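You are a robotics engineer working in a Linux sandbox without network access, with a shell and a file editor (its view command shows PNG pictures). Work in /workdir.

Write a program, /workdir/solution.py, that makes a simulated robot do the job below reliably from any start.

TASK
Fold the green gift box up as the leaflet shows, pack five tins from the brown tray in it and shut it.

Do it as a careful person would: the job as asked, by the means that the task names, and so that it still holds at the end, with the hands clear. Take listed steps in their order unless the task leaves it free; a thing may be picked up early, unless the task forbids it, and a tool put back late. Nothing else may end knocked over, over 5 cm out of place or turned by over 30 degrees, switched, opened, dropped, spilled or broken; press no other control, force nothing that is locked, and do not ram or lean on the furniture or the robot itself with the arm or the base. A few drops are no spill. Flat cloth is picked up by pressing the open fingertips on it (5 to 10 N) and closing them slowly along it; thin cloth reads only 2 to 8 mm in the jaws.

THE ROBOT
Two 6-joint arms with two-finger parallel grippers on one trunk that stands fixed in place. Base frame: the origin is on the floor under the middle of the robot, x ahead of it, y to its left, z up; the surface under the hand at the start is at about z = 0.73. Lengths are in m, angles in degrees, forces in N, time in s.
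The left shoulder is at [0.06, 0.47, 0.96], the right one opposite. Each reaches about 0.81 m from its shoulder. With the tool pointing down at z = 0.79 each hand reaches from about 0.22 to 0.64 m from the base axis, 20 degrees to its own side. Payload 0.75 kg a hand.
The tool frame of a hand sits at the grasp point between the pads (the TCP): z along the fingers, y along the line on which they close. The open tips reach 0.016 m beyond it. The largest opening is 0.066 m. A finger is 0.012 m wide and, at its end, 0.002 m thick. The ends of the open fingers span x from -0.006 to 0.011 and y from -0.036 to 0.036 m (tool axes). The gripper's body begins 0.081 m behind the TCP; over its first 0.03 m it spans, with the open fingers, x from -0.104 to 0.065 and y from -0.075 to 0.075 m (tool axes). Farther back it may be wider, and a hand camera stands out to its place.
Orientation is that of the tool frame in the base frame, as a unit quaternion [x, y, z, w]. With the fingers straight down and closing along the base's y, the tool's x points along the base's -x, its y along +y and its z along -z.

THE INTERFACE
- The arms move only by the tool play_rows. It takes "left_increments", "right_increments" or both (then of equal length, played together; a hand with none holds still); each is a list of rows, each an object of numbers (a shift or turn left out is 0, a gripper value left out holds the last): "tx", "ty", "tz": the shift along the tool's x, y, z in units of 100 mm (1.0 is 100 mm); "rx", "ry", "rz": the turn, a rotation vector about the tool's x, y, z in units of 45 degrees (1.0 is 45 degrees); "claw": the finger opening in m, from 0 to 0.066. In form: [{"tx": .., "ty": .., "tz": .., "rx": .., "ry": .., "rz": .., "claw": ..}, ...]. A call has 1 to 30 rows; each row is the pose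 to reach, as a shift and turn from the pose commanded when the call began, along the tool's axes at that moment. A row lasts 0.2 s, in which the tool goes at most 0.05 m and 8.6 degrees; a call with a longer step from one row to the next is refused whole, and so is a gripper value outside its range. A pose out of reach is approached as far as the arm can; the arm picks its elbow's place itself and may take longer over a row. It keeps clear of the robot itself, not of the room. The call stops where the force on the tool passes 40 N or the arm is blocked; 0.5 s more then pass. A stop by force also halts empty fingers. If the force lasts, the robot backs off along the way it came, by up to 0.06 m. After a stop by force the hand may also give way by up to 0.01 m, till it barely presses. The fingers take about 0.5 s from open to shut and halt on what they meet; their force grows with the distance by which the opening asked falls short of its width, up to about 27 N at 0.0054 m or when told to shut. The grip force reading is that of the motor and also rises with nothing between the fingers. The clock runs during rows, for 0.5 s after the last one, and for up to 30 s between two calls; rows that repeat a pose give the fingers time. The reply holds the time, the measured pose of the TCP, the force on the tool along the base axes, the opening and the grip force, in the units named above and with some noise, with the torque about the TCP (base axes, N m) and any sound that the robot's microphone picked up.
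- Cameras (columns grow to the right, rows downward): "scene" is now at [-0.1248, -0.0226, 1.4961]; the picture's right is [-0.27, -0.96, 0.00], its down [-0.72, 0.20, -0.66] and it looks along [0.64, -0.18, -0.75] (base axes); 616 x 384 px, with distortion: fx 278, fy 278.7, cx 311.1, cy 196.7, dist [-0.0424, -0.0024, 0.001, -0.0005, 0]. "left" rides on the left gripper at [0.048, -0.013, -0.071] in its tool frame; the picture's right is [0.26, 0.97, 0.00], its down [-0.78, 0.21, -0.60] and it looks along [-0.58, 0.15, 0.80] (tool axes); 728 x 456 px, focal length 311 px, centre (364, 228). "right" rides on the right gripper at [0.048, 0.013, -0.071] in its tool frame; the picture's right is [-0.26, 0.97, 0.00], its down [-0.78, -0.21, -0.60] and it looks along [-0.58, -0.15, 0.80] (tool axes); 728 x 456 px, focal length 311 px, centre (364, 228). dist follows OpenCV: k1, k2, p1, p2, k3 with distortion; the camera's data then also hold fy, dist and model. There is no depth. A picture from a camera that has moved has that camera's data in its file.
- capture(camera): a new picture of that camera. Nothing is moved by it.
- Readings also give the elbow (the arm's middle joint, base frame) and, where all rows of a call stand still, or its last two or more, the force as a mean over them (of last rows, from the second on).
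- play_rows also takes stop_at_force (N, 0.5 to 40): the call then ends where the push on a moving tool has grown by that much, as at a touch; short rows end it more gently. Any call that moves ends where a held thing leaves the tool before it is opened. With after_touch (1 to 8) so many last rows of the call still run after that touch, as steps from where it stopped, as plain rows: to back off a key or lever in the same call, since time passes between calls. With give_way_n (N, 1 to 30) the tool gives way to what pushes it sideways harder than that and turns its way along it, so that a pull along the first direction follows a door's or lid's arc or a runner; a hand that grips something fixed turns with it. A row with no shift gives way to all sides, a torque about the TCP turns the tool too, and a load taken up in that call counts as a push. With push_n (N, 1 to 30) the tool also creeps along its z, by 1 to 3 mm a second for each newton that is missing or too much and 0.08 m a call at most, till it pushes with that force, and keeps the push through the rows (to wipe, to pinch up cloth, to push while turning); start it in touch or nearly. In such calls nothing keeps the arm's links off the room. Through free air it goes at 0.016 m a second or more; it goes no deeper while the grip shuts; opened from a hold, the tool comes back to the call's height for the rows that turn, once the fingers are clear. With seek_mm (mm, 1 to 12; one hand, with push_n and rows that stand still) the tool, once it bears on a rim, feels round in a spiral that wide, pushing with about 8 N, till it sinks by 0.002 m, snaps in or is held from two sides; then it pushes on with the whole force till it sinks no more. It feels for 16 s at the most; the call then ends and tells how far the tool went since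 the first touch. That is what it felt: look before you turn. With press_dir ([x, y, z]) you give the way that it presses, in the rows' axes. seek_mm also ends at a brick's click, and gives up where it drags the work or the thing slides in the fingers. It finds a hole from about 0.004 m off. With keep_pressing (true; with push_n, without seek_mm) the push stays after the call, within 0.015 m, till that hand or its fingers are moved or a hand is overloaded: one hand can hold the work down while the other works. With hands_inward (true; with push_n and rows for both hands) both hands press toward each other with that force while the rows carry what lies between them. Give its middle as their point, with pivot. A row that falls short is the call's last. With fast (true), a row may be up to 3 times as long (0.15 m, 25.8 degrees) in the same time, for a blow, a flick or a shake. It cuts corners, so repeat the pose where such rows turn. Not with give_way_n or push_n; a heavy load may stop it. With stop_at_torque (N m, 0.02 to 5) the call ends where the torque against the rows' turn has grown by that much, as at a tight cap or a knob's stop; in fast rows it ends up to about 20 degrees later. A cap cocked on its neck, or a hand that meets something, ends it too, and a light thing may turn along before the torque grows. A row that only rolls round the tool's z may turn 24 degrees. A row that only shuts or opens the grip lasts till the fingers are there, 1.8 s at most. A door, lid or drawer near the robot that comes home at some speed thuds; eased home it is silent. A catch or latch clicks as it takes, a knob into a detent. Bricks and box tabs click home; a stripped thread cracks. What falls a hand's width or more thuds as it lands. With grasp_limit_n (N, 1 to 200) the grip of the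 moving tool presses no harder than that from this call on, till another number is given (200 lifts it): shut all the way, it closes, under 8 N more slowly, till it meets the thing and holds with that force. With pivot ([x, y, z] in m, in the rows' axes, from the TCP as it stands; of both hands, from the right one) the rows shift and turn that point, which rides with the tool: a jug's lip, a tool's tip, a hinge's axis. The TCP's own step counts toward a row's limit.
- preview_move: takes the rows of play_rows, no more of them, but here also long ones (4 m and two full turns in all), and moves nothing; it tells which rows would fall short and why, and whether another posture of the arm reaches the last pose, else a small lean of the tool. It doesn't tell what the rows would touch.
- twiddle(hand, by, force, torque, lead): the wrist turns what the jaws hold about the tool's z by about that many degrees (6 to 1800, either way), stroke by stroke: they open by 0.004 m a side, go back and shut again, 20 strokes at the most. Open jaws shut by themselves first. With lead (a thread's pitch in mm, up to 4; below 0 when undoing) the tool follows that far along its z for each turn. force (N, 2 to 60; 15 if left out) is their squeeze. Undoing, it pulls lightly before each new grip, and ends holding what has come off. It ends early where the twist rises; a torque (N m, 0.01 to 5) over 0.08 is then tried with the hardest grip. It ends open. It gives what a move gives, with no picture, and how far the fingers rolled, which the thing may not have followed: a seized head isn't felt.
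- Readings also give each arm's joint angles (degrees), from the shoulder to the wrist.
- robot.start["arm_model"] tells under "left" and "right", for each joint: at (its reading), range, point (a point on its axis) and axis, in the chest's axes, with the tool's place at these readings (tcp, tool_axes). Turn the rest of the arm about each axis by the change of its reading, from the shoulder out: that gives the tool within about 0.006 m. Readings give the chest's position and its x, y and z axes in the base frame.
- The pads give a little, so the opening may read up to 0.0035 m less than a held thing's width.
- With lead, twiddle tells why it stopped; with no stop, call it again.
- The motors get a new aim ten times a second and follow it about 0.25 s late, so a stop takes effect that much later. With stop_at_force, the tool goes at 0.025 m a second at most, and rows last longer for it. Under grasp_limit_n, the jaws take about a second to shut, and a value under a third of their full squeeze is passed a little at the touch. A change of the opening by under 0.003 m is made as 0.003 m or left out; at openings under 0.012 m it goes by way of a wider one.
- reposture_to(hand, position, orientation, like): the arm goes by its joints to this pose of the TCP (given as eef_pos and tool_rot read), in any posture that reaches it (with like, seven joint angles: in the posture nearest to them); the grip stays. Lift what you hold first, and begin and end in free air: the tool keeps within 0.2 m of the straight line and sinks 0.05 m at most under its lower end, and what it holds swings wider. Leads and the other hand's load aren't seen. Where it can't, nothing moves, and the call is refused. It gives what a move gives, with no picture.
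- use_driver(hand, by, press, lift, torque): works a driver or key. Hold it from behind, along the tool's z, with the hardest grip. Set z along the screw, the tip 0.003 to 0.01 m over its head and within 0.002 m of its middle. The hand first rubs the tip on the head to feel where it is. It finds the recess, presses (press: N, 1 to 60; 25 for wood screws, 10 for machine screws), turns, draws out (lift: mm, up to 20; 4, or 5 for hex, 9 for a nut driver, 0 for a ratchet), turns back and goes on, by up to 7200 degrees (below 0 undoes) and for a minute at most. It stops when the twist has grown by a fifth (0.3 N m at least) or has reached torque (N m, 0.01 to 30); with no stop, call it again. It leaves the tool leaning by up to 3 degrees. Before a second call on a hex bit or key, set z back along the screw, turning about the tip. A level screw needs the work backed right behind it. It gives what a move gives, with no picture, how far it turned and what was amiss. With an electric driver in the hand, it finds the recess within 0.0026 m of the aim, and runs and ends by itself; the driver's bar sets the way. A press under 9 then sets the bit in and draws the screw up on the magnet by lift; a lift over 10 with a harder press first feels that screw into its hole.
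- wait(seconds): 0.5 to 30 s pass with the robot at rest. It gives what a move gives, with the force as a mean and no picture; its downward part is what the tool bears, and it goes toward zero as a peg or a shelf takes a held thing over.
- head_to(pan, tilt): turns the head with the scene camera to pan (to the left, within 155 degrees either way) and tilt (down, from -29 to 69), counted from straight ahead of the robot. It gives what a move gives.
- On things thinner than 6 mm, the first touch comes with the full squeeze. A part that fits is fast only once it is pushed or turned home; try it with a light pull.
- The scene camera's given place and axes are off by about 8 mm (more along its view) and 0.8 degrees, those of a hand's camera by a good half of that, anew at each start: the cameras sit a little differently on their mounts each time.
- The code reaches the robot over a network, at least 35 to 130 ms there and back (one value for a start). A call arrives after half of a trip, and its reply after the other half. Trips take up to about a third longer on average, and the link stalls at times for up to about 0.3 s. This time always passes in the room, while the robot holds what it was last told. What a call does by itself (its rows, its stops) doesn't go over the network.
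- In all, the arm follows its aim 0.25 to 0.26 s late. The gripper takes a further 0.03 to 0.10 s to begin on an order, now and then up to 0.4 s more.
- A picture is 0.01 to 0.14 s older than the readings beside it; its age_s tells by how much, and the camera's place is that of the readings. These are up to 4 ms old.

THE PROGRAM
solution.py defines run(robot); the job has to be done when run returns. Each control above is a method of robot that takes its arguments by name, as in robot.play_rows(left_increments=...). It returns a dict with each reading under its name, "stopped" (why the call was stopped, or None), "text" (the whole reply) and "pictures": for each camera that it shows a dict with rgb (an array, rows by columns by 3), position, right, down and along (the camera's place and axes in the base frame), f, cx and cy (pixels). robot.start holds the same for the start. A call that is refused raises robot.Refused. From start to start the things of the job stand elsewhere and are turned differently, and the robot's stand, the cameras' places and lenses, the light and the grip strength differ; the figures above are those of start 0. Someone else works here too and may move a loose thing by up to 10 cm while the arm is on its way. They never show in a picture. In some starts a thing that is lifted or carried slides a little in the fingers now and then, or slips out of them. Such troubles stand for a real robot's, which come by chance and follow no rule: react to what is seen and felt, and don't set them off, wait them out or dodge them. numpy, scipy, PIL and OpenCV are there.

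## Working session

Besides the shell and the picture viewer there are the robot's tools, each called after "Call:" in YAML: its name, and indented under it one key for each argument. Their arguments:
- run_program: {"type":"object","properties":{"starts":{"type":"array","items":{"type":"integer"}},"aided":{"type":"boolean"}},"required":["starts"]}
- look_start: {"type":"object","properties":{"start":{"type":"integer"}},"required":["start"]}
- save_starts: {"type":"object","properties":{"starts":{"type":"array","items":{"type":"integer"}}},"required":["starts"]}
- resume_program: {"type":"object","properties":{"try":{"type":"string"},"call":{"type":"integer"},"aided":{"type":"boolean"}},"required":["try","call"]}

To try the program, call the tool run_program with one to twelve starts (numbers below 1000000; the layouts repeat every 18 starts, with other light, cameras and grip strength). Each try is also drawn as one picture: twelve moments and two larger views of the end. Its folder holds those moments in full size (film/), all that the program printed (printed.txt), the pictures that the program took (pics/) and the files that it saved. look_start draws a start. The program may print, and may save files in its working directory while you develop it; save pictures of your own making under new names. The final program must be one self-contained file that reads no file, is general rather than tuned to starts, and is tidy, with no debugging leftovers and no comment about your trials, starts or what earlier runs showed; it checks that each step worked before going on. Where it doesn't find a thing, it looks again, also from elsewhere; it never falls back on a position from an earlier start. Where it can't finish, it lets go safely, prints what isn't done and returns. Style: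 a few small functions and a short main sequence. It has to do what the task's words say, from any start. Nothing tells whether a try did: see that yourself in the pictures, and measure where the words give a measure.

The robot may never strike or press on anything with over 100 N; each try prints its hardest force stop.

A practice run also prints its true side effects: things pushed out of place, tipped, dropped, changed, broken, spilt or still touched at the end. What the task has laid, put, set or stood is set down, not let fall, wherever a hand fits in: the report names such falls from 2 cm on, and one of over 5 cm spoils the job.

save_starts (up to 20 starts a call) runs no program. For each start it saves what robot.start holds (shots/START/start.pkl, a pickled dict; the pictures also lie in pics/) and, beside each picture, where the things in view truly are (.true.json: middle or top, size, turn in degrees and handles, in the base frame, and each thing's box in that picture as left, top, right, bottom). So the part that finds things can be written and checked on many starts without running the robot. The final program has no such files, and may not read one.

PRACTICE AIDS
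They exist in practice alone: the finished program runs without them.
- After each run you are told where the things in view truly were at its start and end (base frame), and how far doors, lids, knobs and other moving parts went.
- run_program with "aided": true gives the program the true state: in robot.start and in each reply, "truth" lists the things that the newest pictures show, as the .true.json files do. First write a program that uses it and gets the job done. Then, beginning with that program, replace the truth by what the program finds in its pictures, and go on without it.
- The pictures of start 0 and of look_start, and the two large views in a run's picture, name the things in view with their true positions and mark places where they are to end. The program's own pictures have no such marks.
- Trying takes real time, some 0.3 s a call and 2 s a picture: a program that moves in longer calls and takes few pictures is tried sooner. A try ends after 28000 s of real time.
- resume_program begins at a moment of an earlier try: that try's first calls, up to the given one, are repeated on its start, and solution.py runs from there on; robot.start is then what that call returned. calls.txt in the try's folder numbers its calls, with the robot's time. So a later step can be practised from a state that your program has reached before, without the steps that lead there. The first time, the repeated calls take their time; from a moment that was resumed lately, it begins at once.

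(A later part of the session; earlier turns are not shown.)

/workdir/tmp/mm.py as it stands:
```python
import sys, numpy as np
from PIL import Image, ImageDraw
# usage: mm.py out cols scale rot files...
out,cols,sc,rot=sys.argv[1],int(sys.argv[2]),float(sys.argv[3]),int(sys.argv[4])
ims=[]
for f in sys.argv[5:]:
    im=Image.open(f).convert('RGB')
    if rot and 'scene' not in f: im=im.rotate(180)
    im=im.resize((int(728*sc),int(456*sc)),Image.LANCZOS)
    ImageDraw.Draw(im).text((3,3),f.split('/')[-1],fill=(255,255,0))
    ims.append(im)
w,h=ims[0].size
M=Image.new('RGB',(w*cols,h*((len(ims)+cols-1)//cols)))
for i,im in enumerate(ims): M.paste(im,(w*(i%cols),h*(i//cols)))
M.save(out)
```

```bash
cd /workdir && cat src/e_steps.py
```

```text
# ---------------------------------------------------------------- poses of a hand on the box

def hand(x, y, z, yaw, lean_x=0.0, lean_y=0.0):
    """A hand that points down, its camera facing yaw, its wrist leaning so many degrees towards +x and +y."""
    return shift(x, y, z) @ turn(-lean_y, lean_x) @ turn(z=yaw) @ turn(y=180)


def pressing(u, v, yaw, lean, height=0.0):
    """Both fingertips on the flat card."""
    return shift(u, v, CARD + 5 * abs(np.sin(lean * DEG)) + height) @ turn(z=yaw) @ turn(y=180 + lean)


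class Grip:
    """Poses of a hand whose fingers close across a panel.

    The panel's slope counts from flat, the hand's roll from upright towards the inside.
    """

    def __init__(self, box, name, lean, yaw, along):
        a, b, *others = PANELS[name][1]
        line = (b - a) / norm(b - a)
        self.crease = shift(*(a + b) / 2 + line * along)
        self.crease[:3, :2] = np.c_[np.cross(line, (0, 0, 1)), line]
        self.width = -apply(inv(self.crease), others)[:, 0].min()
        self.wrist = shift(z=5 * abs(np.sin(lean * DEG))) @ turn(x=lean) @ turn(z=yaw) @ turn(y=180)
        self.box, self.name = box, name

    def lookout(self):
        return self.crease @ shift(25, 0, 115) @ self.wrist @ shift(x=25)

    def pinch(self, inset, roll, opening, height=0.0):
        """The inner fingertip on the card, so far inside the crease."""
        height += CARD / 2 + 2.1 * np.sin(max(roll, 0) * DEG)
        return self.crease @ shift(inset, 0, height) @ turn(y=roll) @ shift(-opening / 2) @ self.wrist

    def edge(self, slope, **folds):
        """The panel's free edge. Of several creases, the one that is folded most is taken to give way."""
        state, creases = {**self.box.state, **folds}, CREASES.get(self.name, [self.name])
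        state[max(creases[-2:], key=state.get)] += slope - sum(state[name] for name in creases)
        return self.box.frame(self.name, state) @ self.crease @ shift(-self.width, 0, -CARD / 2)

    def fork(self, slope, roll, depth, opening, **folds):
        """The panel's edge against the outer finger, so deep between the fingers."""
        return self.edge(slope, **folds) @ turn(y=roll - slope) @ shift(opening / 2 + depth / 10, 0, -depth) @ self.wrist

    def push(self, slope, roll, depth, opening):
        """The outer fingertip on the panel's outside, so far from its edge."""
        return self.edge(slope) @ shift(depth) @ turn(y=roll - slope) @ shift(opening / 2) @ self.wrist

    def ear(self, angle, height=0.0):
        """Astride the upper edge of an ear."""
        far, back = np.sign(self.crease[:2, 3])
        spot = shift(far * (116 + height), back * 122, CARD / 2) @ turn(y=90 * far)
        return self.box.frame(self.name, {self.name: angle}) @ spot @ self.wrist

    def curl(self, front, over, roll, gap):
        """The inner fingertip on the lining's outside and the outer one so far off the wall; with that opening.

        Rim and lining together are folded by the angle over.
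        """
        rim = max(over / 6, over - 122)
        spot = self.box.frame("lining", {"front": front, "rim": rim, "lining": over - rim}) @ self.crease @ shift(-37, 0, -1.5)
        opening = np.clip((spot[1, 3] + 93 + gap) / np.cos(roll * DEG), 9, 66)
        return spot @ turn(y=roll - front - over) @ shift(-opening / 2) @ self.wrist, opening

    def clamp(self, height, roll=0.0):
        """Astride the finished front wall."""
        return shift(self.crease[0, 3], WALL, height) @ turn(z=90) @ turn(y=roll) @ self.wrist


WALL = -88.2
STATIONS = {"near side": (0, 55, -55), "far side": (0, 55, -55), "near wing": (15, -15, 45), "far wing": (-15, 15, -45),
            "flap": (0, 40, -40), "lining": (0, 15, -15)}


def grips(box, name, leans=(0, 12, -12, 25, -25)):
    return [Grip(box, name, *way) for way in product(leans, (90, -90), STATIONS.get(name, [0]))]


# ---------------------------------------------------------------- handling the box

def lead(rig, arm, *poses, **options):
    """Moves the hand through poses that are given on the box."""
    box = rig.box.pose()
    rig.move(arm, *[(box @ each[0], each[1]) if isinstance(each, tuple) else box @ each for each in poses], **options)


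def follow(rig, arm, *poses):
    """The same against a load, making up step by step for what the soft joints yield."""
    force = np.zeros(3)
    for pose in poses:
        for _ in range(3):
            with suppress(Slipped):
                lead(rig, arm, pose, free=False, push=force[:2], press=-force[2])
                tell(rig, arm, 'f' + str(force.round()))
                force = np.clip(force + arm.wanting(), -10, 10)
                if norm(between(arm.pose(), arm.pose(arm.goal))[:3]) < 5:
                    break
        tell(rig, arm, 'curl')


def survey(rig, arm, loose=(), slid=6.0):
    views = [rig.look(arm), rig.look()]
    for size in (slid, 25, 50):
        rig.box.measure(views, loose, size)
        misses = [rig.box.mismatch(view) for view in views]
        if max(misses) < 2:
            break
    return misses


def reach_for(rig, arm, ways):
    """Brings the open hand to the start of the best of the ways."""
    way, joints = choose(rig, arm, ways)
    start = rig.box.pose() @ ways[way][0]
    if steps(arm.pose(), start, 25, 12) > 1 or abs(joints - arm.q).max() > 1:
        travel(rig, arm, start, joints, claw=66)
    return way


def approach(rig, arm, ways):
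    """The same, with a look at the box from there."""
    before = arm.q
    way = reach_for(rig, arm, ways)
    if arm.q is not before:
        survey(rig, arm)
    return way


def hold_ways(spots):
    return {spot: [pressing(*spot[:4], 110), pressing(*spot)] for spot in spots}


def bear_on(rig, arm, pose, force, push=(0, 0)):
    """Presses down at the pose, less hard if the reading comes near the robot's limit. Gives the force used."""
    used = min(force, 8)
    while True:
        lead(rig, arm, pose, pace=5, press=used, push=np.multiply(push, used > 8))
        tell(rig, arm, f'bear{used:.0f}')
        more = min(force - used, (29 - norm(arm.force)) / 1.5)
        if more < 2:
            return used
        used += more


def hold_down(rig, arm, ways, force, push=(0, 0)):
    spot = approach(rig, arm, ways)
    lead(rig, arm, shift(z=10) @ pressing(*spot), claw=20, pace=20)
    bear_on(rig, arm, pressing(*spot), force, push)
    return pressing(*spot)


def let_go(rig, arm, height=100):
    rig.move(arm, shift(z=10) @ arm.pose(), shift(z=height) @ arm.pose(), pace=20, free=False)


def take(rig, arm, grip):
    """Shuts the fingers on a raised panel. Gives the hand's roll and how deep the panel lies between them."""
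    slope = rig.box.slope(grip.name)
    roll = max(slope - 90, -8 if slope < 25 else -13)
    depth = min(grip.edge(slope)[2, 3] - 2, 18)
    askew = (roll + 90 - slope) * DEG
    opening = depth * (np.tan(askew) - 0.1) + CARD / np.cos(askew)
    ready = grip.fork(slope, roll, depth, opening + 4)
    lead(rig, arm, ready @ shift(z=-depth - 15), ready, claw=opening + 16, pace=18)
    rig.settle(arm, rig.box.pose() @ ready, within=1.5 if depth < 18 else 3)
    tell(rig, arm, 'in', grip)
    lead(rig, arm, ready, shift(z=3 * askew) @ ready, claw=0, free=False)
    return roll, depth


def release(rig, arm, opening):
    rig.move(arm, arm.pose(), arm.pose() @ shift(z=-35), claw=opening, pace=18, free=False)


def slide_box(rig, place):
    """Slides the box over the table: by a side that stands, or else with the fingertips on its bottom."""
    stages = [blend(np.eye(4), inv(rig.box.pose()) @ on_table(*place), share) for share in (0, 0.5, 1)]
    ways = {grip: [grip.lookout(), grip.fork(90, 0, 18, 2)] for name in rig.box.standing() for grip in grips(rig.box, name)}
    ways = ways or hold_ways((0, v, yaw, lean) for lean in (0, 20, -20) for v in (60, 20) for yaw in range(0, 360, 45))
    ways = {way: [above, *(stage @ on for stage in stages), stages[-1] @ above] for way, (above, on) in ways.items()}
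    arm = max(rig.arms, key=lambda arm: min(ROOMY, room_for(rig, arm, ways)))
    park(rig, rig.arms[arm.side > 0])
    if rig.box.standing():
        take(rig, arm, approach(rig, arm, ways))
        held = inv(rig.box.pose()) @ arm.pose()
        lead(rig, arm, *[stage @ held for stage in stages[1:]], pace=10)
        rig.box.put(arm.pose() @ inv(held))
        release(rig, arm, 30)
    else:
        held, way = hold_down(rig, arm, ways, 8), (place - rig.box.place())[:2]
        lead(rig, arm, stages[-1] @ held, pace=10, press=8, push=4 * way / (norm(way) + 5))
        rig.box.put(arm.pose() @ inv(held))
        let_go(rig, arm, 50)
    rig.move(arm, shift(z=65) @ arm.pose(), claw=66, pace=25)
    survey(rig, arm, slid=10)
    if arm is rig.right:
        park(rig, arm)


def make_room(rig, *tasks):
    """Slides the box to where the hands have room for the tasks, if need be."""
    for _ in range(3):
        place = best_place(rig, tasks)
        if place is None:
            return
        slide_box(rig, place)


# ---------------------------------------------------------------- raising a panel from the table

SPAN = 63.0


def pinch_ways(box, name):
    return {grip: [grip.lookout(), *(grip.pinch(SPAN - grip.width, roll, 66) for roll in (-3, 15, 34))]
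            for grip in grips(box, name, (0, 10, -10))}


def bend_ways(box, name):
    start = [(14, -8, 9, 24)] * int(box.slope(name) < 25) + [(max(box.slope(name), 36), -13, 18, 14)]
    return {grip: [grip.lookout(), *(grip.fork(*each) for each in (*start, (100, 15, 18, 2), (135, 46, 18, 2)))]
            for grip in grips(box, name)}


def pinch_up(rig, arm, name):
    """Lifts a panel that lies flat: one finger presses beside its crease, the other takes its edge along."""
    grip = approach(rig, arm, pinch_ways(rig.box, name))
    inset, raised = SPAN - grip.width, grip.edge(rig.box.slope(name))[2, 3]
    above = grip.pinch(inset, -2.1, 66, 6)
    lead(rig, arm, shift(z=15) @ above, above, claw=66, pace=20)
    rig.settle(arm, rig.box.pose() @ above)
    forces = {"press": bear_on(rig, arm, grip.pinch(inset, -2.1, 66), 26), "push": 5 * (rig.box.pose() @ grip.crease)[:2, 0]}
    rolls = np.array([1, 6, 12, 18, 24, 30, 35])
    spans = inset * np.cos(rolls * DEG) + np.sqrt(grip.width**2 - (inset * np.sin(rolls * DEG) + 1.5 + raised) ** 2)
    with suppress(Failed):
        lead(rig, arm, grip.pinch(inset, -2.1, SPAN - 2), claw=SPAN - 3.5, **forces)
        tell(rig, arm, 'sq', grip)
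        lead(rig, arm, *[(grip.pinch(inset, roll, span), SPAN - 6.6 - 3.1 * (roll > 15)) for roll, span in zip(rolls, spans)],
             pace=12, **forces)
    tell(rig, arm, 'rolled', grip)
    pose = arm.pose()
    rig.move(arm, shift(z=5) @ pose, (shift(z=12) @ pose, 66), shift(z=35) @ pose, pace=15, free=False)
    rig.box.put(rig.box.pose() @ shift(*10 * grip.crease[:2, 0]))
    return grip


def press_over(rig, arm, grip, top, seconds):
    """Presses a panel, held by its faces and leaning far inwards, down to the slope top."""
    lead(rig, arm, *[grip.push(slope, 45, 12, opening) for slope, opening in ((138, 3), (148, 5), (158, 7))],
         press=12, grasp_limit_n=12, pace=5)
    tell(rig, arm, 'over', grip)
    lead(rig, arm, (grip.push(160, 35, 12, 14), 14), *[(grip.push(top, 0, 12, 28), 28)] * 2, press=12)
    rig.wait(seconds)
    tell(rig, arm, 'top', grip)
    lead(rig, arm, *[grip.push(slope, 0, 12, 28) for slope in (140, 115, 85)], free=False, grasp_limit_n=200)


def bend(rig, arm, name, top, seconds):
    """Takes a raised panel between the fingers and bends it on; with a deep grip as far as the slope top."""
    grip = approach(rig, arm, bend_ways(rig.box, name))
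    roll, depth = take(rig, arm, grip)
    for rolls in ((roll + 5, 5), (17, 29, 46))[int(arm.width < 2.5):]:
        askew = np.arctan2(max(arm.width - 2, 0), depth + 2) / DEG
        if arm.holds():
            lead(rig, arm, *[grip.fork(roll + 90 - askew, roll, depth, arm.width) for roll in rolls], free=False)
    tell(rig, arm, 'roll', grip)
    if arm.holds() and depth > 14 and top > 140:
        press_over(rig, arm, grip, top, seconds)
    else:
        rig.wait(seconds * (arm.holds() and depth > 14))
        lead(rig, arm, grip.fork(100 - askew, 10, depth, arm.width), free=False)
    release(rig, arm, 50)
    return grip


def raise_panel(rig, name, least, top, seconds):
    """Folds a panel until it stays at the least slope, by holding it bent to the slope top for a while."""
    arm = rig.left
    for _ in range(10):
        slope = rig.box.slope(name)
        if slope >= least:
            return
        make_room(rig, (arm, bend_ways(rig.box, name)), *[(arm, pinch_ways(rig.box, name))] * int(slope < 9))
        if slope < 9:
            grip, reach = pinch_up(rig, arm, name), (0, 34)
        else:
            grip, reach = bend(rig, arm, name, top, seconds), (slope - 4, 116)
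        lead(rig, arm, grip.lookout(), claw=66, pace=25)
        creases = CREASES.get(name, [name])
        survey(rig, arm, dict.fromkeys(creases, reach if len(creases) == 1 else (0, 40)))
    raise Failed(f"the {name} does not come up")


# ---------------------------------------------------------------- ears and front wall

def ear_ways(box, name):
    return {grip: [grip.ear(box.state[name], 90), *map(grip.ear, np.linspace(box.state[name], 140, 5)), grip.ear(95, 90)]
            for grip in grips(box, name, (0, 12, -12))}


FRONT_HOLDS = hold_ways((u, -180, -90 * way, lean * way) for way in (1, -1) for lean in (45, 35) for u in (0, 35, -35))


def turn_ear(rig, name):
    """Turns an ear in while the other hand keeps the box from turning with it."""
    arm, angle = rig.left, rig.box.state[name]
    make_room(rig, (rig.right, FRONT_HOLDS), (arm, ear_ways(rig.box, name)))
    hold_down(rig, rig.right, FRONT_HOLDS, 12)
    grip = approach(rig, arm, ear_ways(rig.box, name))
    lead(rig, arm, grip.ear(angle, 35), grip.ear(angle), claw=24, pace=18)
    lead(rig, arm, grip.ear(angle), claw=0, free=False)
    tell(rig, arm, 'sq')
    if arm.holds():
        lead(rig, arm, *map(grip.ear, np.linspace(angle, 140, 13)[1:]), free=False)
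        rig.wait(15)
        tell(rig, arm, 'top')
        angle = 95
        lead(rig, arm, *map(grip.ear, (123, 106, angle)), free=False)
        rig.box.state[name] = 82 if arm.holds() else 40
    release(rig, arm, 24)
    lead(rig, arm, grip.ear(angle, 90), claw=66, pace=25)
    let_go(rig, rig.right, 110)
    survey(rig, arm, {name: (rig.box.state[name] - 30, 100)})


def fold_ears(rig):
    for name in EARS * 3:
        if rig.box.state[name] < 72:
            turn_ear(rig, name)
    park(rig, rig.right)
    if min(rig.box.state[name] for name in EARS) < 72:
        raise Failed("an ear does not stay in")


# Stages of rolling the front wall over the ears, as Grip.curl takes them.
CURL = ((35, 52, -42, 200), (50, 64, -42, 200), (65, 71, -42, 40), (77, 80, -34, 30), (84, 95, -18, 12),
        (86, 112, -8, 8), (88, 129, -2, 5), (90, 144, 0, 2), (90, 158, 0, 0), (90, 172, 0, 0))
INSIDE_HOLDS = hold_ways((0, 10, 90 * way + aside, lean * way)
                         for way, lean in ((1, 35), (1, 45), (-1, 50)) for aside in (0, 15, -15))
CREST_PRESSES = hold_ways((u, -86, 90 * way + aside, lean * way, 48) for aside in (0, -20, 20)
                          for lean in (22, 12, 30, 36) for u in (50, 68) for way in (1, -1))


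def wall_grips(box):
    return [Grip(box, "lining", lean, yaw, 35) for lean in (0, -12, -25) for yaw in (90, -90)]


def curl_ways(box):
    return {grip: [grip.lookout(), grip.fork(77, -13, 18, 2, front=0), grip.fork(90, 0, 18, 2, front=70),
                   shift(0, -25) @ grip.curl(*CURL[0])[0], *(grip.curl(*stage)[0] for stage in CURL[1::2])]
            for grip in wall_grips(box)}


def lift_front(rig, grip):
    """Breaks the front wall's crease by lifting the wall by its lining."""
    arm = rig.right
    take(rig, arm, grip)
    follow(rig, arm, *[grip.fork(80 + front / 7, front / 7 - 10, 18, 2, front=front) for front in (15, 35, 55, 72)])
    rig.wait(5)
    lead(rig, arm, grip.fork(85, -5, 18, 2, front=37), free=False)
    if not arm.holds():
        raise Failed("the lining slipped out")
    release(rig, arm, 40)
    rig.box.state.update(front=37, rim=8, lining=37)


def curl_front(rig, grip):
    """Pushes the lining over the ears with one finger and squeezes the doubled wall."""
    arm, state = rig.right, rig.box.state
    over = state["rim"] + state["lining"]
    stages = [stage for stage in CURL if stage[1] > min(over, 125)]
    slope = rig.box.slope("lining") * DEG
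    start = shift(0, -25 * np.sin(slope), -25 * np.cos(slope)) @ grip.curl(state["front"], over, stages[0][2], 200)[0]
    lead(rig, arm, shift(z=40) @ start, start, claw=66, pace=20)
    follow(rig, arm, *[grip.curl(*stage) for stage in stages], (grip.clamp(17), 0))
    if not 6 < arm.width < 14:
        raise Failed("the front wall is not between the fingers")
    state.update(front=90, rim=60, lining=120)
    rig.box.put(rig.box.pose() @ shift(y=(inv(rig.box.pose()) @ arm.pose())[1, 3] - WALL))


def click_tabs(rig):
    """One hand presses on the wall's top while the other strokes the lining down, until the tabs click."""
    left, right = rig.arms
    let_go(rig, left, 70)
    spot = reach_for(rig, left, CREST_PRESSES)
    clamp = right.pose()
    for aside in (0, -3, 3):
        crest = shift(y=aside) @ pressing(*spot)
        lead(rig, left, shift(z=22) @ crest, shift(z=10) @ crest, claw=3, pace=15)
        rig.settle(left, rig.box.pose() @ shift(z=10) @ crest)
        bear_on(rig, left, crest, 24, push=-3 * rig.box.pose()[:2, 1])
        for squeeze, press in ((8, 0), (8, 12), (200, 12), (5, 8), (200, 0)):
            with suppress(Slipped):
                rig.move(right, *[shift(z=-3) @ clamp] * 2, press=press, free=False, grasp_limit_n=squeeze)
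            tell(rig, right, 'top')
        if rig.clicks:
            rig.move(right, right.pose(), claw=30, free=False)
            rig.wait(20)
            tell(rig, right, 'top')
            break
        let_go(rig, left, 20)


def fold_front(rig):
    """Stands the front wall up and rolls its lining over the ears."""
    raise_panel(rig, "lining", 35, 120, 0)
    make_room(rig, (rig.left, INSIDE_HOLDS), (rig.right, curl_ways(rig.box)))
    hold_down(rig, rig.left, INSIDE_HOLDS, 18)
    grip = approach(rig, rig.right, curl_ways(rig.box))
    if rig.box.state["front"] < 25:
        lift_front(rig, grip)
    rig.clicks = 0
    curl_front(rig, grip)
    click_tabs(rig)
    if not rig.clicks:
        raise Failed("the tabs did not click")
    rig.box.state.update(dict.fromkeys([*SIDES, "near front ear", "far front ear", *CREASES["lining"]], 89.5))
    let_go(rig, rig.left, 70)
    lead(rig, rig.right, grip.clamp(70), (grip.clamp(130), 66), pace=20)
    park(rig, rig.right)
    survey(rig, rig.left)
```

```bash
cd /workdir && cat src/b_vision.py src/f_setup.py; cat dev/harness.py dev/x10.py dev/x11.py dev/x9.py dev/lib.py mk.py sh.sh
```

```text
# ---------------------------------------------------------------- pictures

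class View:
    """A picture with its camera."""

    def __init__(self, picture):
        self.rgb = cv2.GaussianBlur(np.asarray(picture["rgb"], np.float32), (0, 0), 0.8)
        self.pose = shift(*np.multiply(picture["position"], 1000))
        self.pose[:3, :3] = Rotation.from_matrix(np.c_[picture["right"], picture["down"], picture["along"]]).as_matrix()
        self.focal = np.array([picture["f"], picture.get("fy", picture["f"])])
        self.centre = np.array([picture["cx"], picture["cy"]]) - 0.5
        self.dist = np.array(picture.get("dist", np.zeros(5)), float)
        r, g, b = self.rgb.transpose(2, 0, 1)
        self.green = np.clip(np.minimum((g - r) / (g + r + 12) / 0.2, (g - b) / (g + b + 12) / 0.04 + 0.3), 0, 1)
        # For or against card at each pixel; what is dark may be a hand that hides it.
        self.vote = self.green - (1 - self.green) * np.clip((r - 70) / 30, 0, 1)
        self.card = self.vote[::2, ::2].copy()

    def project(self, points, pose=None):
        local = apply(inv(self.pose if pose is None else pose), points)
        flat = np.clip(local[..., :2] / np.maximum(local[..., 2:], 1), -1.5, 1.5)
        square = (flat**2).sum(-1, keepdims=True)
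        k1, k2, p1, p2, k3 = self.dist
        radial = 1 + square * (k1 + square * (k2 + square * k3)) + 2 * (flat @ [p2, p1])[..., None]
        return (flat * radial + square * [p2, p1]) * self.focal + self.centre

    def sample(self, image, pixels):
        return map_coordinates(image, [pixels[..., 1], pixels[..., 0]], order=1, cval=np.nan)

    def from_above(self, image, xs, ys, z):
        """The image as a map of the level plane at height z; rows go with x and columns with y."""
        pixels = self.project(np.stack(np.meshgrid(xs, ys, [z], indexing="ij"), -1)[:, :, 0]).astype(np.float32)
        return cv2.remap(image.astype(np.float32), pixels[..., 0], pixels[..., 1], cv2.INTER_LINEAR)

    def find_edges(self, points, along, reach, pose=None, dark=False):
        """Looks across the given edges for the border of the green card, or of a dark finger.

        The card lies to the right of the way along. Gives which were found, their pixels and their normals.
        """
        pixels = self.project(points, pose)
        normals = (self.project(points + along * 0.1, pose) - pixels)[:, ::-1] * [-1, 1]
        normals /= norm(normals, axis=1, keepdims=True) + 1e-12
        offsets = np.arange(-reach - 3, reach + 3.1, 0.5)
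        lines = pixels[:, None] + normals[:, None] * offsets[:, None]
        r, g, green = (self.sample(image, lines) for image in (self.rgb[..., 0], self.rgb[..., 1], self.green))
        if dark:
            rise, fits = np.gradient(g, axis=1), g[:, 10:] > 1.3 * g[:, :-10]
        else:
            rise = np.gradient(r - g, axis=1)
            fits = (green[:, :-10] > 0.6) & (green[:, 10:] < 0.35) & (r[:, 10:] > 1.2 * r[:, :-10])
        rise = np.nan_to_num(rise).clip(0)
        score = rise[:, 5:-5] * fits * np.exp(-0.5 * (offsets[5:-5] / reach) ** 2)
        weights = rise**2 * (abs(offsets - offsets[5:-5][score.argmax(1), None]) < 2.6) + 1e-12
        offset = weights @ offsets / weights.sum(1) + 0.2
        return score.max(1) > 0.5, pixels + normals * offset[:, None], normals


def fit(model, guess, spread, reaches, start=None):
    """Adjusts parameters until the model's edges lie on those in the pictures.

    model(parameters) lists (view, camera pose, edge points, edge directions, dark).
    Gives the parameters and, for each entry of that list, which points were found close by.
    """
    guess, spread = np.asarray(guess, float), np.asarray(spread, float)
    x = np.zeros(len(guess)) if start is None else (start - guess) / spread

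    def misses(x):
        return [((view.project(points, pose) - pixels) * normals).sum(1)
                for (view, pose, points, _, _), (_, pixels, normals) in zip(model(guess + x * spread), found)]

    for reach in reaches:
        found = [view.find_edges(points, along() if callable(along) else along, reach, pose, dark)
                 for view, pose, points, along, dark in model(guess + x * spread)]
        seen = np.concatenate([each[0] for each in found])
        miss = np.concatenate(misses(x))[seen]
        slopes = np.array([(np.concatenate(misses(x + 1e-3 * e))[seen] - miss) / 1e-3 for e in np.eye(len(x))])
        step = np.zeros(len(x))
        for scale in reach * np.array([1, 0.5, 0.3, 0.2, 0.2, 0.2]):
            weighted = slopes / (1 + ((miss + step @ slopes) / scale) ** 2) / max(1, reach / 4) ** 2
            step = -np.linalg.solve(weighted @ slopes.T + np.eye(len(x)), weighted @ miss + x)
        x = x + step
    return guess + x * spread, [each[0] & (abs(miss) < 1.2) for each, miss in zip(found, misses(x))]


def edge_points(corners, gap=4.0, closed=True):
    """Points along the longer sides of a polygon, with the sides' directions."""
    corners = np.asarray(corners, float)
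    points, along = [np.zeros((0, 3))], [np.zeros((0, 3))]
    for a, b in list(zip(corners, np.roll(corners, -1, 0)))[:None if closed else -1]:
        length = norm(b - a)
        if length > 9:
            points.append(a + np.linspace(2.5, length - 2.5, int(length / gap))[:, None] * (b - a) / length)
            along.append(np.tile((b - a) / length, (len(points[-1]), 1)))
    return np.vstack(points), np.vstack(along)


def join(parts):
    return tuple(np.vstack(each) for each in zip(*parts))


def mirrored(half):
    return half + [(-u, v) for u, v in half[::-1]]


# The flat blank, from the middle of its bottom: u across it, v towards the lid.
CARD = 3.0
OUTLINE = mirrored([(30, -196), (31, -199), (64, -199), (65, -196), (80.4, -196), (83.3, -148.5), (89, -148),
                    (124, -148), (134, -128), (134, -89), (136, -89), (136, 89), (134, 89), (134, 125), (124, 145),
                    (90, 145), (82.9, 146.3), (99.1, 154.8), (112.4, 171.9), (123.5, 193.2), (123.5, 290.8),
                    (82.8, 306.7), (82.3, 314), (76.8, 314), (65.2, 355.2)])
SLOTS = [[(u, -83), (u + 36, -83), (u + 36, -87.3), (u, -87.3)] for u in (30, -66)]
BLANK_EDGES = join(edge_points([(u, v, CARD) for u, v in polygon]) for polygon in (OUTLINE, *SLOTS))
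FINGER = np.array([(-19.4, 36.9, -40), (-5, 32.85, 0), (5, 32.85, 0), (5, 35, 0), (11, 48.1, -30)])
FINGER_EDGES = join(edge_points(corners, 1.5, closed=False) for corners in (FINGER[::-1], FINGER * [1, -1, 1]))


def on_table(x, y, yaw):
    """The pose, or poses, of something that lies on the table."""
    c, s = np.cos(yaw * DEG), np.sin(yaw * DEG)
    cells = np.broadcast_arrays(c, -s, 0, x, s, c, 0, y, 0, 0, 1, TABLE, 0, 0, 0, 1)
    return np.stack(cells, -1).reshape(*np.shape(yaw), 4, 4)


def search_blank(view):
    """Rough x, y and yaw of the flat blank, and the share of it that shows."""
    cell = 5.0
    xs, ys = np.arange(-250, 1050, cell), np.arange(-800, 1000, cell)
    chart = view.from_above(view.vote, xs, ys, TABLE + CARD)
    best = (0, None)
    for yaw in range(-180, 180, 3):
        corners = apply(turn(z=yaw), [(u, v, 0) for u, v in OUTLINE])[:, 1::-1] / cell + 80
        shape = cv2.fillPoly(np.zeros((161, 161), np.float32), [corners.round().astype(np.int32)], 1)
        scores = cv2.matchTemplate(chart, 2 * shape - cv2.dilate(shape, np.ones((9, 9))), cv2.TM_CCORR) / shape.sum()
        i, j = np.unravel_index(scores.argmax(), scores.shape)
        best = max(best, (scores[i, j], (xs[i + 80], ys[j + 80], yaw)), key=lambda each: each[0])
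    return best[::-1]


def find_blank(rig):
    """Finds the blank with the head's camera, and that camera's errors by it."""
    view = rig.look()
    place, share = search_blank(view)
    if share < 0.5:
        return None

    def model(x):
        return [(view, inv(on_table(*x[:3])) @ view.pose @ nudge(x[3:]), *BLANK_EDGES, False)]

    x, _ = fit(model, np.r_[place, np.zeros(6)], [50, 50, 20, 4, 4, 8, 0.5, 0.5, 0.5], (10, 6, 4, 3, 3))
    rig.head_errors += x[3:]
    return x[:3]


def calibrate(arm, shots, place):
    """Fits the arm's errors to its pictures of the blank and of its own open fingers."""
    fingers = View({**shots[0][2], "rgb": np.mean([view.rgb for _, view, _ in shots], 0)})

    def tips(x):
        return [(fingers, arm.camera_mount(np.r_[np.zeros(20), x]), *FINGER_EDGES, True)]

    def model(errors):
        mount = arm.camera_mount(errors)
        return tips(errors[20:]) + [(view, inv(on_table(*place)) @ arm.pose(q, errors) @ mount, *BLANK_EDGES, False)
                                    for q, view, _ in shots]

    mount, _ = fit(tips, np.zeros(6), ARM_SPREAD[20:], (70, 70, 50, 30, 20, 10, 5))
    arm.errors, found = fit(model, np.zeros(len(ARM_SPREAD)), ARM_SPREAD, (60, 50, 35, 20, 12, 6, 4, 3),
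                            np.r_[np.zeros(20), mount])
    return [int(each.sum()) for each in found]


# ---------------------------------------------------------------- getting ready

def learn_arm(rig, arm, place):
    """Looks at the blank from several postures and learns the arm's errors from that."""
    shots = []
    for v, yaw, lean_x, lean_y, height in ((60, 10, 0, 5, 250), (0, 60, -20, 30, 150), (120, 110, 15, 20, 200),
                                           (-60, 150, 20, 35, 170), (-90, 90, 0, 45, 130), (-40, 40, 20, 10, 140),
                                           (200, -10, -15, -15, 170), (220, -60, 0, -5, 220), (0, -20, 0, 30, 190)):
        for extra in range(0, 50, 5):
            target = apply(on_table(*place), (0, v if arm.side > 0 else v / 3 - 80, 0))
            pose = hand(*target, -yaw * arm.side, lean_x, (lean_y + extra) * arm.side)
            pose = pose @ shift(z=height / pose[2, 2])
            pose[0, 3] = np.clip(pose[0, 3], 290, 400)
            if arm.solve(shift(10, -10 * arm.side) @ pose) is not None:
                rig.swing(arm, arm.solve(pose), claw=66)
                rig.wait(0.5)
                picture = rig.robot.capture(camera=arm.name)["pictures"][arm.name]
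                shots.append((arm.q, View(picture), picture))
                break
    return calibrate(arm, shots, place)


import pickle as _pk, base64 as _b64, traceback as _tb
np.set_printoptions(suppress=True,linewidth=200,precision=1)
class Spy:
    def __init__(s,r): s.r=r; s.n=0; s.start=r.start; s.Refused=r.Refused; s.truth={}; s.both={}; s.pics=[]; s.tag=''; s.trace=[]
    def __getattr__(s,k):
        f=getattr(s.r,k)
        def g(**kw):
            r=f(**kw); s.n+=1
            if 'time' in r: s.t=r['time']
            for line in r['text'].split('\n'):
                if any(w in line.lower() for w in('sound','heard','click','thud','short')): print('   !!',s.n,line[:200])
                if 'out of reach' in line and G.get('strict',1): raise RuntimeError(line)
            if k=='capture':
                s.truth={t['name'].replace('green gift box','').strip() or 'box':t for t in r.get('truth') or []}
                s.both.update(s.truth); c=kw['camera']; p=r['pictures'][c]; name=f'v{s.n:04d}_{c}_{s.tag}'
                cv2.imwrite(name+'.jpg',np.asarray(p['rgb'])[...,::-1],[1,95])
                rig=G.get('rig'); arm={'left':rig.left,'right':rig.right}.get(c)
                v=View({**p,'rgb':np.zeros((4,4,3))})
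                s.pics.append((name,{a:b for a,b in p.items() if a!='rgb'},arm.pose()@arm.camera_mount() if arm else v.pose@nudge(rig.head_errors),r.get('truth'),[(a.pose(),a.width) for a in rig.arms],dict(rig.box.state) if hasattr(rig,'box') else None,G.pop('ask',None)))
            return r
        return g
G={}
def mark(name,**extra):
    rig=G['rig']; G.update(extra)
    st=dict(arms=[a.__dict__ for a in rig.arms],rig={k:_enc(v) for k,v in rig.__dict__.items() if k not in('robot','left','right','arms','reply')},G={k:(('obj',type(v).__name__,{a:b for a,b in v.__dict__.items() if b is not rig}) if type(v).__name__ in('Box','Room') else v) for k,v in G.items() if k!='rig'},n=rig.robot.n)
    _pk.dump(st,open(f'state_{name}.pkl','wb')); print('MARK',name,'call',rig.robot.n,'t',getattr(rig.robot,'t',0))
def snap(tag,*cams):
    rig=G['rig']; rig.robot.tag=tag; T={}
    for c in cams or ('scene',): rig.robot.capture(camera=c); T.update(rig.robot.truth)
    rig.robot.tag=''
    ab=lambda k:''.join(w[0] for w in k.split()).upper()
    print(rig.robot.n,tag,T.get('box',{}).get('centre'),T.get('box',{}).get('yaw'),T.get('box',{}).get('tilt'),' '.join(f"{ab(k)}={t['now']:.0f}" for k,t in sorted(T.items()) if abs(t.get('now',0))>0.5))
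    return T
def where(arm,B,tag=''):
    p=inv(B)@arm.pose(); e=between(arm.nominal(arm.q),arm.aim)
    print('   ',tag,arm.name,p[:3,3],'z',np.round(p[:3,2]*100),'w',round(arm.width,1),'F',G['rig'].reply[arm.name+'_contact_force'],'grip',G['rig'].reply[arm.name+'_finger_force'],'q',(arm.q/DEG).round().astype(int)[3:],'dq',(arm.q-arm.goal)/DEG)
_play=Rig.play
def _traced(self,arm,path,claws=None,free=True,**o):
    try: _play(self,arm,path,claws,free,**o)
    finally:
        r=self.reply; self.robot.trace.append(dict(n=self.robot.n,arm=arm.name,q=arm.q,aimq=arm.solve_nominal(arm.aim,arm.q),goal=arm.goal,way=arm.way,free=free,F=r[arm.name+'_contact_force'],T=r[arm.name+'_torque'],stopped=r['stopped'],pose=arm.pose(),w=arm.width))
Rig.play=_traced
def run(robot):
    spy=Spy(robot); rig=G['rig']=Rig(spy)
    if STATE:
        st=_pk.loads(_b64.b64decode(STATE))
        for a,d in zip(rig.arms,st['arms']): a.__dict__.update(d)
        rig.__dict__.update({k:_dec(v) for k,v in st['rig'].items()}); spy.n=st['n']; rig.reply=robot.start
        for k,v in st['G'].items():
            if isinstance(v,tuple) and len(v)==3 and isinstance(v[0],str) and v[0]=='obj':
                o=object.__new__(globals()[v[1]]); o.__dict__.update(v[2]); v=o
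            G[k]=v
    try: experiment(rig)
    except Exception: print('EXC',' > '.join(f'{f.name}:{f.lineno}' for f in _tb.extract_tb(__import__('sys').exc_info()[2])),_tb.format_exc().strip().split('\n')[-1])
    _pk.dump(spy.pics,open('pics.pkl','wb'))
    _pk.dump(spy.trace,open('trace.pkl','wb'))
    print(' '*2500+'.')
TN={'front':'front wall','rim':'wall top','lining':'inner wall','back':'back wall','lid':'lid','flap':'lid flap'}
for _a,_b in(('near','left'),('far','right')):
    for _n in('side','front ear','back ear'): TN[f'{_a} {_n}']=f'{_b} {_n}'
    TN[f'{_a} wing']=f'{_b} lid wing'
def report(box,n=None,T=None):
    T=G['rig'].robot.truth if T is None else T
    print('      est',np.array([box.state[k] for k in('x','y','yaw')]),' '.join(f"{k}={box.state[k]:.0f}/{T.get(TN[k],{}).get('now',np.nan):.0f}"+(f'({n[k]})' if n else '') for k in TN if abs(box.state[k])>0.5 or abs(T.get(TN[k],{}).get('now',0))>1),sum(n.values()) if n else '')
def see(tag,box,loose=(),cams=('right',),slid=4):
    rig=G['rig']; rig.robot.tag=tag; T={}; V=[]
    for c in cams: V.append(rig.look({'left':rig.left,'right':rig.right}.get(c))); T.update(rig.robot.truth)
    rig.robot.tag=''; n=box.measure(V,loose,slid); print(rig.robot.n,tag,end=''); report(box,n,T); return T


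def _enc(v): return ('obj',type(v).__name__,v.__dict__) if type(v).__name__ in('Box','Room') else v
def _dec(v):
    if isinstance(v,tuple) and len(v)==3 and isinstance(v[0],str) and v[0]=='obj':
        o=object.__new__(globals()[v[1]]); o.__dict__.update(v[2]); return o
    return v
def tell(rig,arm,tag,grip=None):
    P=inv(rig.box.pose()@(grip.crease@shift(z=-1.5) if grip else np.eye(4)))@arm.pose(); tips=apply(P,[(0,arm.width/2,0),(0,-arm.width/2,0)])
    tips=tips[np.argsort(tips[:,0])][:,::2] if grip else tips
    ang=''
    if not grip: tips=np.r_[tips[np.argmax(tips[:,1])],(inv(rig.box.pose())[:3,:3]@between(arm.pose(arm.goal),arm.pose())[:3])].round().astype(int)
    if tag in G.get('snaps',()):
        rig.robot.tag=tag; rig.robot.capture(camera=arm.name); rig.robot.tag=''; T=rig.robot.truth
        ang=' '.join(f"{''.join(w[0] for w in k.split()) if ' ' in k else k}={T[TN[k]]['now']:.0f}" for k in TN if TN[k] in T and abs(T[TN[k]]['now']-rig.box.state[k])>3)
    if tag[:2]=='f[' and not G.get('verbose'): return
    if tag=='curl' and not ang: return
    if tag=='curl': print('            ',ang); return
    print(f"  {rig.robot.n} {tag:6}",np.round(tips,1).tolist(),'w',round(arm.width,1),'g',rig.reply[arm.name+'_finger_force'],'F',np.round(rig.reply[arm.name+'_contact_force']).astype(int),ang)
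_survey=survey
def survey(rig,arm,loose=(),slid=6.0):
    G['ask']=(loose,slid); rig.robot.tag='s'; rig.robot.both={}; r=_survey(rig,arm,loose,slid); rig.robot.tag=''; T=rig.robot.both; box=rig.box
    b=T.get('box'); print(f' {rig.robot.n} see',box.place(),'err',b and box.place()-[b['centre'][0]*1000,b['centre'][1]*1000,b['yaw']],'mis',np.array(r),' '.join(f"{k}={box.state[k]:.0f}/{T.get(TN[k],{}).get('now',np.nan):.0f}" for k in TN if k in loose or abs(box.state[k]-T.get(TN[k],{}).get('now',box.state[k]))>3))
    if G.get('cheat'):
        ch={k:T[TN[k]]['now'] for k in TN if TN[k] in T and abs(T[TN[k]]['now']-box.state[k])>4}
        if ch: box.state.update(ch); _survey(rig,arm); print('      CHEAT',box.place())
    return r
_choose=choose
def choose(rig,arm,ways):
    way,q=_choose(rig,arm,ways); print(' choose',arm.name,list(ways).index(way),way if isinstance(way,tuple) else '','room',leeway(rig,arm,rig.box.pose()@np.array(ways[way]))[0].max().round(),(q/DEG).round()[3:]); return way,q
_slide=slide_box
def slide_box(rig,place):
    print('SLIDE',rig.box.place(),'->',place); return _slide(rig,place)
def experiment(rig):
    G['snaps']=('rolled','over','top')
    fold_front(rig); mark('front')
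    for n in ('far wing','near wing','flap'):
        raise_panel(rig,n,86,160+8*(n=='flap'),25); mark(n.split()[0])
def curl2(grip,front,rim,lining,roll,gap):
    spot=grip.box.frame("lining",dict(front=front,rim=rim,lining=lining))@grip.crease@shift(-37,0,-CARD/2)
    opening=np.clip(min((spot[1,3]+93+gap)/np.cos(roll*DEG),(spot[2,3]-12)/max(np.sin(-roll*DEG),1e-3)),9,66)
    return spot@turn(y=roll-front-rim-lining)@shift(-opening/2)@grip.wrist,opening
STATIONS["lining"]=(35,)
def experiment(rig):
    G['snaps']=('top',)
    arm = rig.right
    make_room(rig, (rig.left, INSIDE_HOLDS), (arm, curl_ways(rig.box)))
    hold_down(rig, rig.left, INSIDE_HOLDS, 18)
    grip = approach(rig, arm, curl_ways(rig.box))
    take(rig, arm, grip)
    follow(rig, arm, *[grip.fork(80 + front / 7, front / 7 - 10, 18, 2, front=front) for front in (15, 35, 55, 70)])
    rig.wait(5)
    lead(rig, arm, grip.fork(85, -5, 18, 2, front=35), free=False)
    release(rig, arm, 40)
    S=((35,10,42,-42,200),(50,14,50,-42,200),(65,15,56,-42,40),(78,16,64,-34,30),(86,17,78,-18,12),(88,17,95,-8,8),(89,17,112,-2,5),(90,22,122,0,2),(90,36,122,0,0),(90,50,122,0,0))
    start=shift(0,-25,0)@curl2(grip,*S[0])[0]
    lead(rig,arm,shift(z=40)@start,start,pace=20,claw=curl2(grip,*S[0])[1])
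    follow(rig,arm,*[curl2(grip,*s) for s in S])
    with suppress(Slipped): lead(rig, arm, curl2(grip,90,90,90,0,0)[0], claw=0, free=False)
    tell(rig,arm,'top')
    L=rig.left
    off=(inv(rig.box.pose())@arm.pose())[1,3]+88.4; print('off',off)
    rig.box.put(rig.box.pose()@shift(y=off)); rig.box.state.update(front=90,rim=60,lining=120)
    let_go(rig,L,70)
    ways={sp:[shift(0,25)@pressing(*sp,80),pressing(*sp,48)] for sp in [(u,-84.5,90*w,l*w) for l in (22,30,36) for u in (55,70,-55) for w in (1,-1)]}
    spot,j=choose(rig,L,ways); travel(rig,L,rig.box.pose()@ways[spot][0],j,claw=3)
    lead(rig,L,pressing(*spot,70),pressing(*spot,58)); rig.settle(L,rig.box.pose()@pressing(*spot,58))
    tell(rig,L,'top')
    mark('crest')
    bear_on(rig,L,pressing(*spot,48),20); tell(rig,L,'top')
    for lim,press in ((8,0),(8,12),(200,12),(5,12),(200,0)):
        with suppress(Slipped): rig.move(arm,shift(z=-1)@arm.pose(),shift(z=-2)@arm.pose(),press=press,free=False,grasp_limit_n=lim)
        tell(rig,arm,'top')
    let_go(rig,L,40); tell(rig,L,'top')
    release(rig, arm, 30)
    tell(rig, arm, 'top')
def experiment(rig):
    G['snaps']=('rolled','over','top','curl')
    for n in ('far side','near side'):
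        raise_panel(rig,n,77,137,25); mark(n.split()[0])
    fold_ears(rig); mark('ears')
    raise_panel(rig,'lining',45,137,0); mark('lining')
    curl_front(rig); mark('curl')
import glob,pickle,json
exec(''.join(open(f).read() for f in sorted(glob.glob('/workdir/src/*.py'))))
np.set_printoptions(suppress=True,linewidth=200,precision=1)
def start(s): return pickle.load(open(f'/workdir/shots/{s}/start.pkl','rb'))
def things(s):
    T={}
    for f in glob.glob(f'/workdir/shots/{s}/pics/*.true.json'):
        for t in json.load(open(f))['things']:
            if t['name']=='tin': T.setdefault('tins',set()).add(tuple(t['centre']))
            else: T.setdefault(t['name'],t)
    return T
TN={'front':'front wall','rim':'wall top','lining':'inner wall','back':'back wall','lid':'lid','flap':'lid flap'}
for _a,_b in(('near','left'),('far','right')):
    for _n in('side','front ear','back ear'): TN[f'{_a} {_n}']=f'{_b} {_n}'
    TN[f'{_a} wing']=f'{_b} lid wing'
def pics(run):
    d=glob.glob(f'/workdir/runs/{run}*')[0]; out={}
    for name,cam,pose,truth,arms,state,ask in pickle.load(open(d+'/pics.pkl','rb')):
        T={t['name'].replace('green gift box','').strip() or 'box':t for t in truth or []}
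        def load(name=name,cam=cam,pose=pose):
            v=View({**cam,'rgb':cv2.imread(f'{d}/{name}.jpg')[...,::-1]}); v.pose=pose; return v
        out[int(name[1:5])]=dict(name=name,load=load,T=T,truth=truth,arms=arms,state=state,ask=ask)
    return out
def mkbox(state,T=None,off=(-4,-2,0)):
    b=Box((0,0,0)); b.state.update(state)
    if T:
        if 'box' in T: b.state.update(x=T['box']['centre'][0]*1000+off[0],y=T['box']['centre'][1]*1000+off[1],yaw=T['box']['yaw']+off[2])
        b.state.update({k:T[TN[k]]['now'] for k in TN if TN[k] in T})
    return b
def overlay(view,*boxes,text=''):
    im=np.ascontiguousarray(view.rgb.astype(np.uint8)[...,::-1])
    for b,c in zip(boxes,((0,0,255),(255,255,0),(255,0,255))):
        for n,f in b.frames().items():
            cv2.polylines(im,[(view.project(apply(f,edge_points(PANELS[n][1],4)[0]))*16).astype(np.int32)],True,c,1,cv2.LINE_AA,4)
    if im.shape[1]>700: im=np.ascontiguousarray(im[::-1,::-1])
    im=cv2.resize(im,(728,456)); cv2.putText(im,text,(5,18),0,0.6,(0,255,255),2); return im
def montage(ims,cols=3,sc=0.66):
    ims=[cv2.resize(i,None,fx=sc,fy=sc,interpolation=cv2.INTER_AREA) for i in ims]; ims+=[ims[0]*0]*(-len(ims)%cols)
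    cv2.imwrite('/workdir/tmp/a.jpg',np.vstack([np.hstack(ims[i:i+cols]) for i in range(0,len(ims),cols)]))
import sys,glob,base64,pickle
src=''.join(open(f).read() for f in sorted(glob.glob('/workdir/src/*.py')))
if len(sys.argv)>1:
    st=''
    if len(sys.argv)>2:
        d=glob.glob(f'/workdir/runs/{int(sys.argv[2].split("_")[0]):03d}_'+('start'+sys.argv[2].split('_')[1] if '_' in sys.argv[2] else '*'))[0]; b=open(f'{d}/state_{sys.argv[3]}.pkl','rb').read(); st=base64.b64encode(b).decode(); print('resume',d.split('/')[-1],pickle.loads(b)['n'])
    src+=f'STATE={st!r}\n'+open('/workdir/dev/harness.py').read()+open(f'/workdir/dev/{sys.argv[1]}.py').read()
open('/workdir/solution.py','w').write(src.rstrip()+'\n'); compile(src,'solution.py','exec')
#!/bin/bash
# show last run: printed text and a montage of pictures matching $1 (regex)
D=${4:-$(ls -d /workdir/runs/* | tail -1)}; echo $D; date; sed 's/ *$//' $D/printed.txt | grep -v '^----' | cut -c1-260
F=$(ls $D/v*.jpg | grep -E "${1:-_[a-z]+_.+\.jpg}" | grep -v '_\.jpg$' | head -${5:-20})
[ -n "$F" ] && python3 /workdir/tmp/mm.py /workdir/tmp/a.jpg ${2:-3} ${3:-0.6} 1 $F
true
```

```bash
cd /workdir && ls runs | tail -5; ls runs/043*; tail -30 runs/043*/calls.txt; ./sh.sh
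```

```text
039_start15
040_start15
041_start15
042_start15
043_start15
calls.txt
film
film.png
pics
pics.pkl
printed.txt
solution.py
trace.pkl
v0342_left_s.jpg
v0343_scene_s.jpg
v0349_left_s.jpg
v0350_scene_s.jpg
v0353_left_s.jpg
v0354_scene_s.jpg
v0360_right_s.jpg
v0361_scene_s.jpg
370 630.0 s play_rows
371 631.1 s play_rows
372 631.9 s play_rows
373 637.5 s wait
374 639.1 s play_rows
375 640.2 s play_rows
376 642.6 s play_rows
377 644.0 s play_rows
378 645.4 s play_rows
379 646.8 s play_rows
380 648.2 s play_rows
381 650.0 s play_rows
382 651.5 s play_rows
383 652.3 s play_rows
384 653.1 s play_rows
385 654.0 s play_rows
386 654.8 s play_rows
387 656.1 s play_rows
388 657.5 s play_rows
389 658.3 s play_rows
390 659.6 s play_rows
391 660.9 s play_rows
392 661.9 s play_rows
393 662.6 s play_rows
394 663.9 s play_rows
395 665.5 s play_rows
396 667.3 s play_rows
397 670.3 s play_rows
398 672.2 s play_rows
399 673.1 s play_rows
/workdir/runs/043_start15
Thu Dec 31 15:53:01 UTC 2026
SLIDE [320.4 249.3   2.6] -> [340.   87.5  30. ]
 choose left 2  room 24.0 [-0. 52. 63.]
 343 see [319.9 250.7   2.6] err [-5.1 -2.3  0.6] mis [0.1 0.1]
  344 in     [[-9.5, 31.4], [7.4, 34.4]] w 17.2 g 0.1 F [ 2 -1  3]
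 350 see [337.9  88.5  29.5] err [-2.1 -1.5  0.5] mis [0.1 0.1]
 choose left 8 (0, 10, -105, -50) room 13.0 [ 70. -26. -46.]
 354 see [338.4  87.7  29.4] err [-1.6 -2.3  0.4] mis [0.1 0.1]
  356 bear8  [-10, 14, 7, 0, 2, 1] w 20.2 g 0.0 F [-3  2 21]
  357 bear13 [-10, 14, 7, 0, 2, 1] w 20.2 g 0.0 F [ 0  0 20]
  358 bear18 [-10, 14, 7, -1, 2, 0] w 20.2 g 0.0 F [-2  2 27]
 choose right 3  room 11.0 [-7. 53. 32.]
 361 see [337.8  88.7  29.4] err [-2.2 -1.3  0.4] mis [0.1 0.3]
  365 in     [[-27.8, 22.9], [-4.2, 28.3]] w 24.2 g 0.1 F [-2 -2 -4]
 choose left 31 (68, -86, -110, -36, 48) room 18.0 [ 140.  -37. -111.]
EXC run:1343 > experiment:1394 > fold_front:1260 > click_tabs:1235 > lead:929 > move:287 > _traced:1329 > play:255 > check:270 <run_path>.Failed: the left arm: stopped in row 2 (left hand): the force on the tool passed its limit at 46 N (the readings are from 
                                                                                                                                                                                                                                                                    
```

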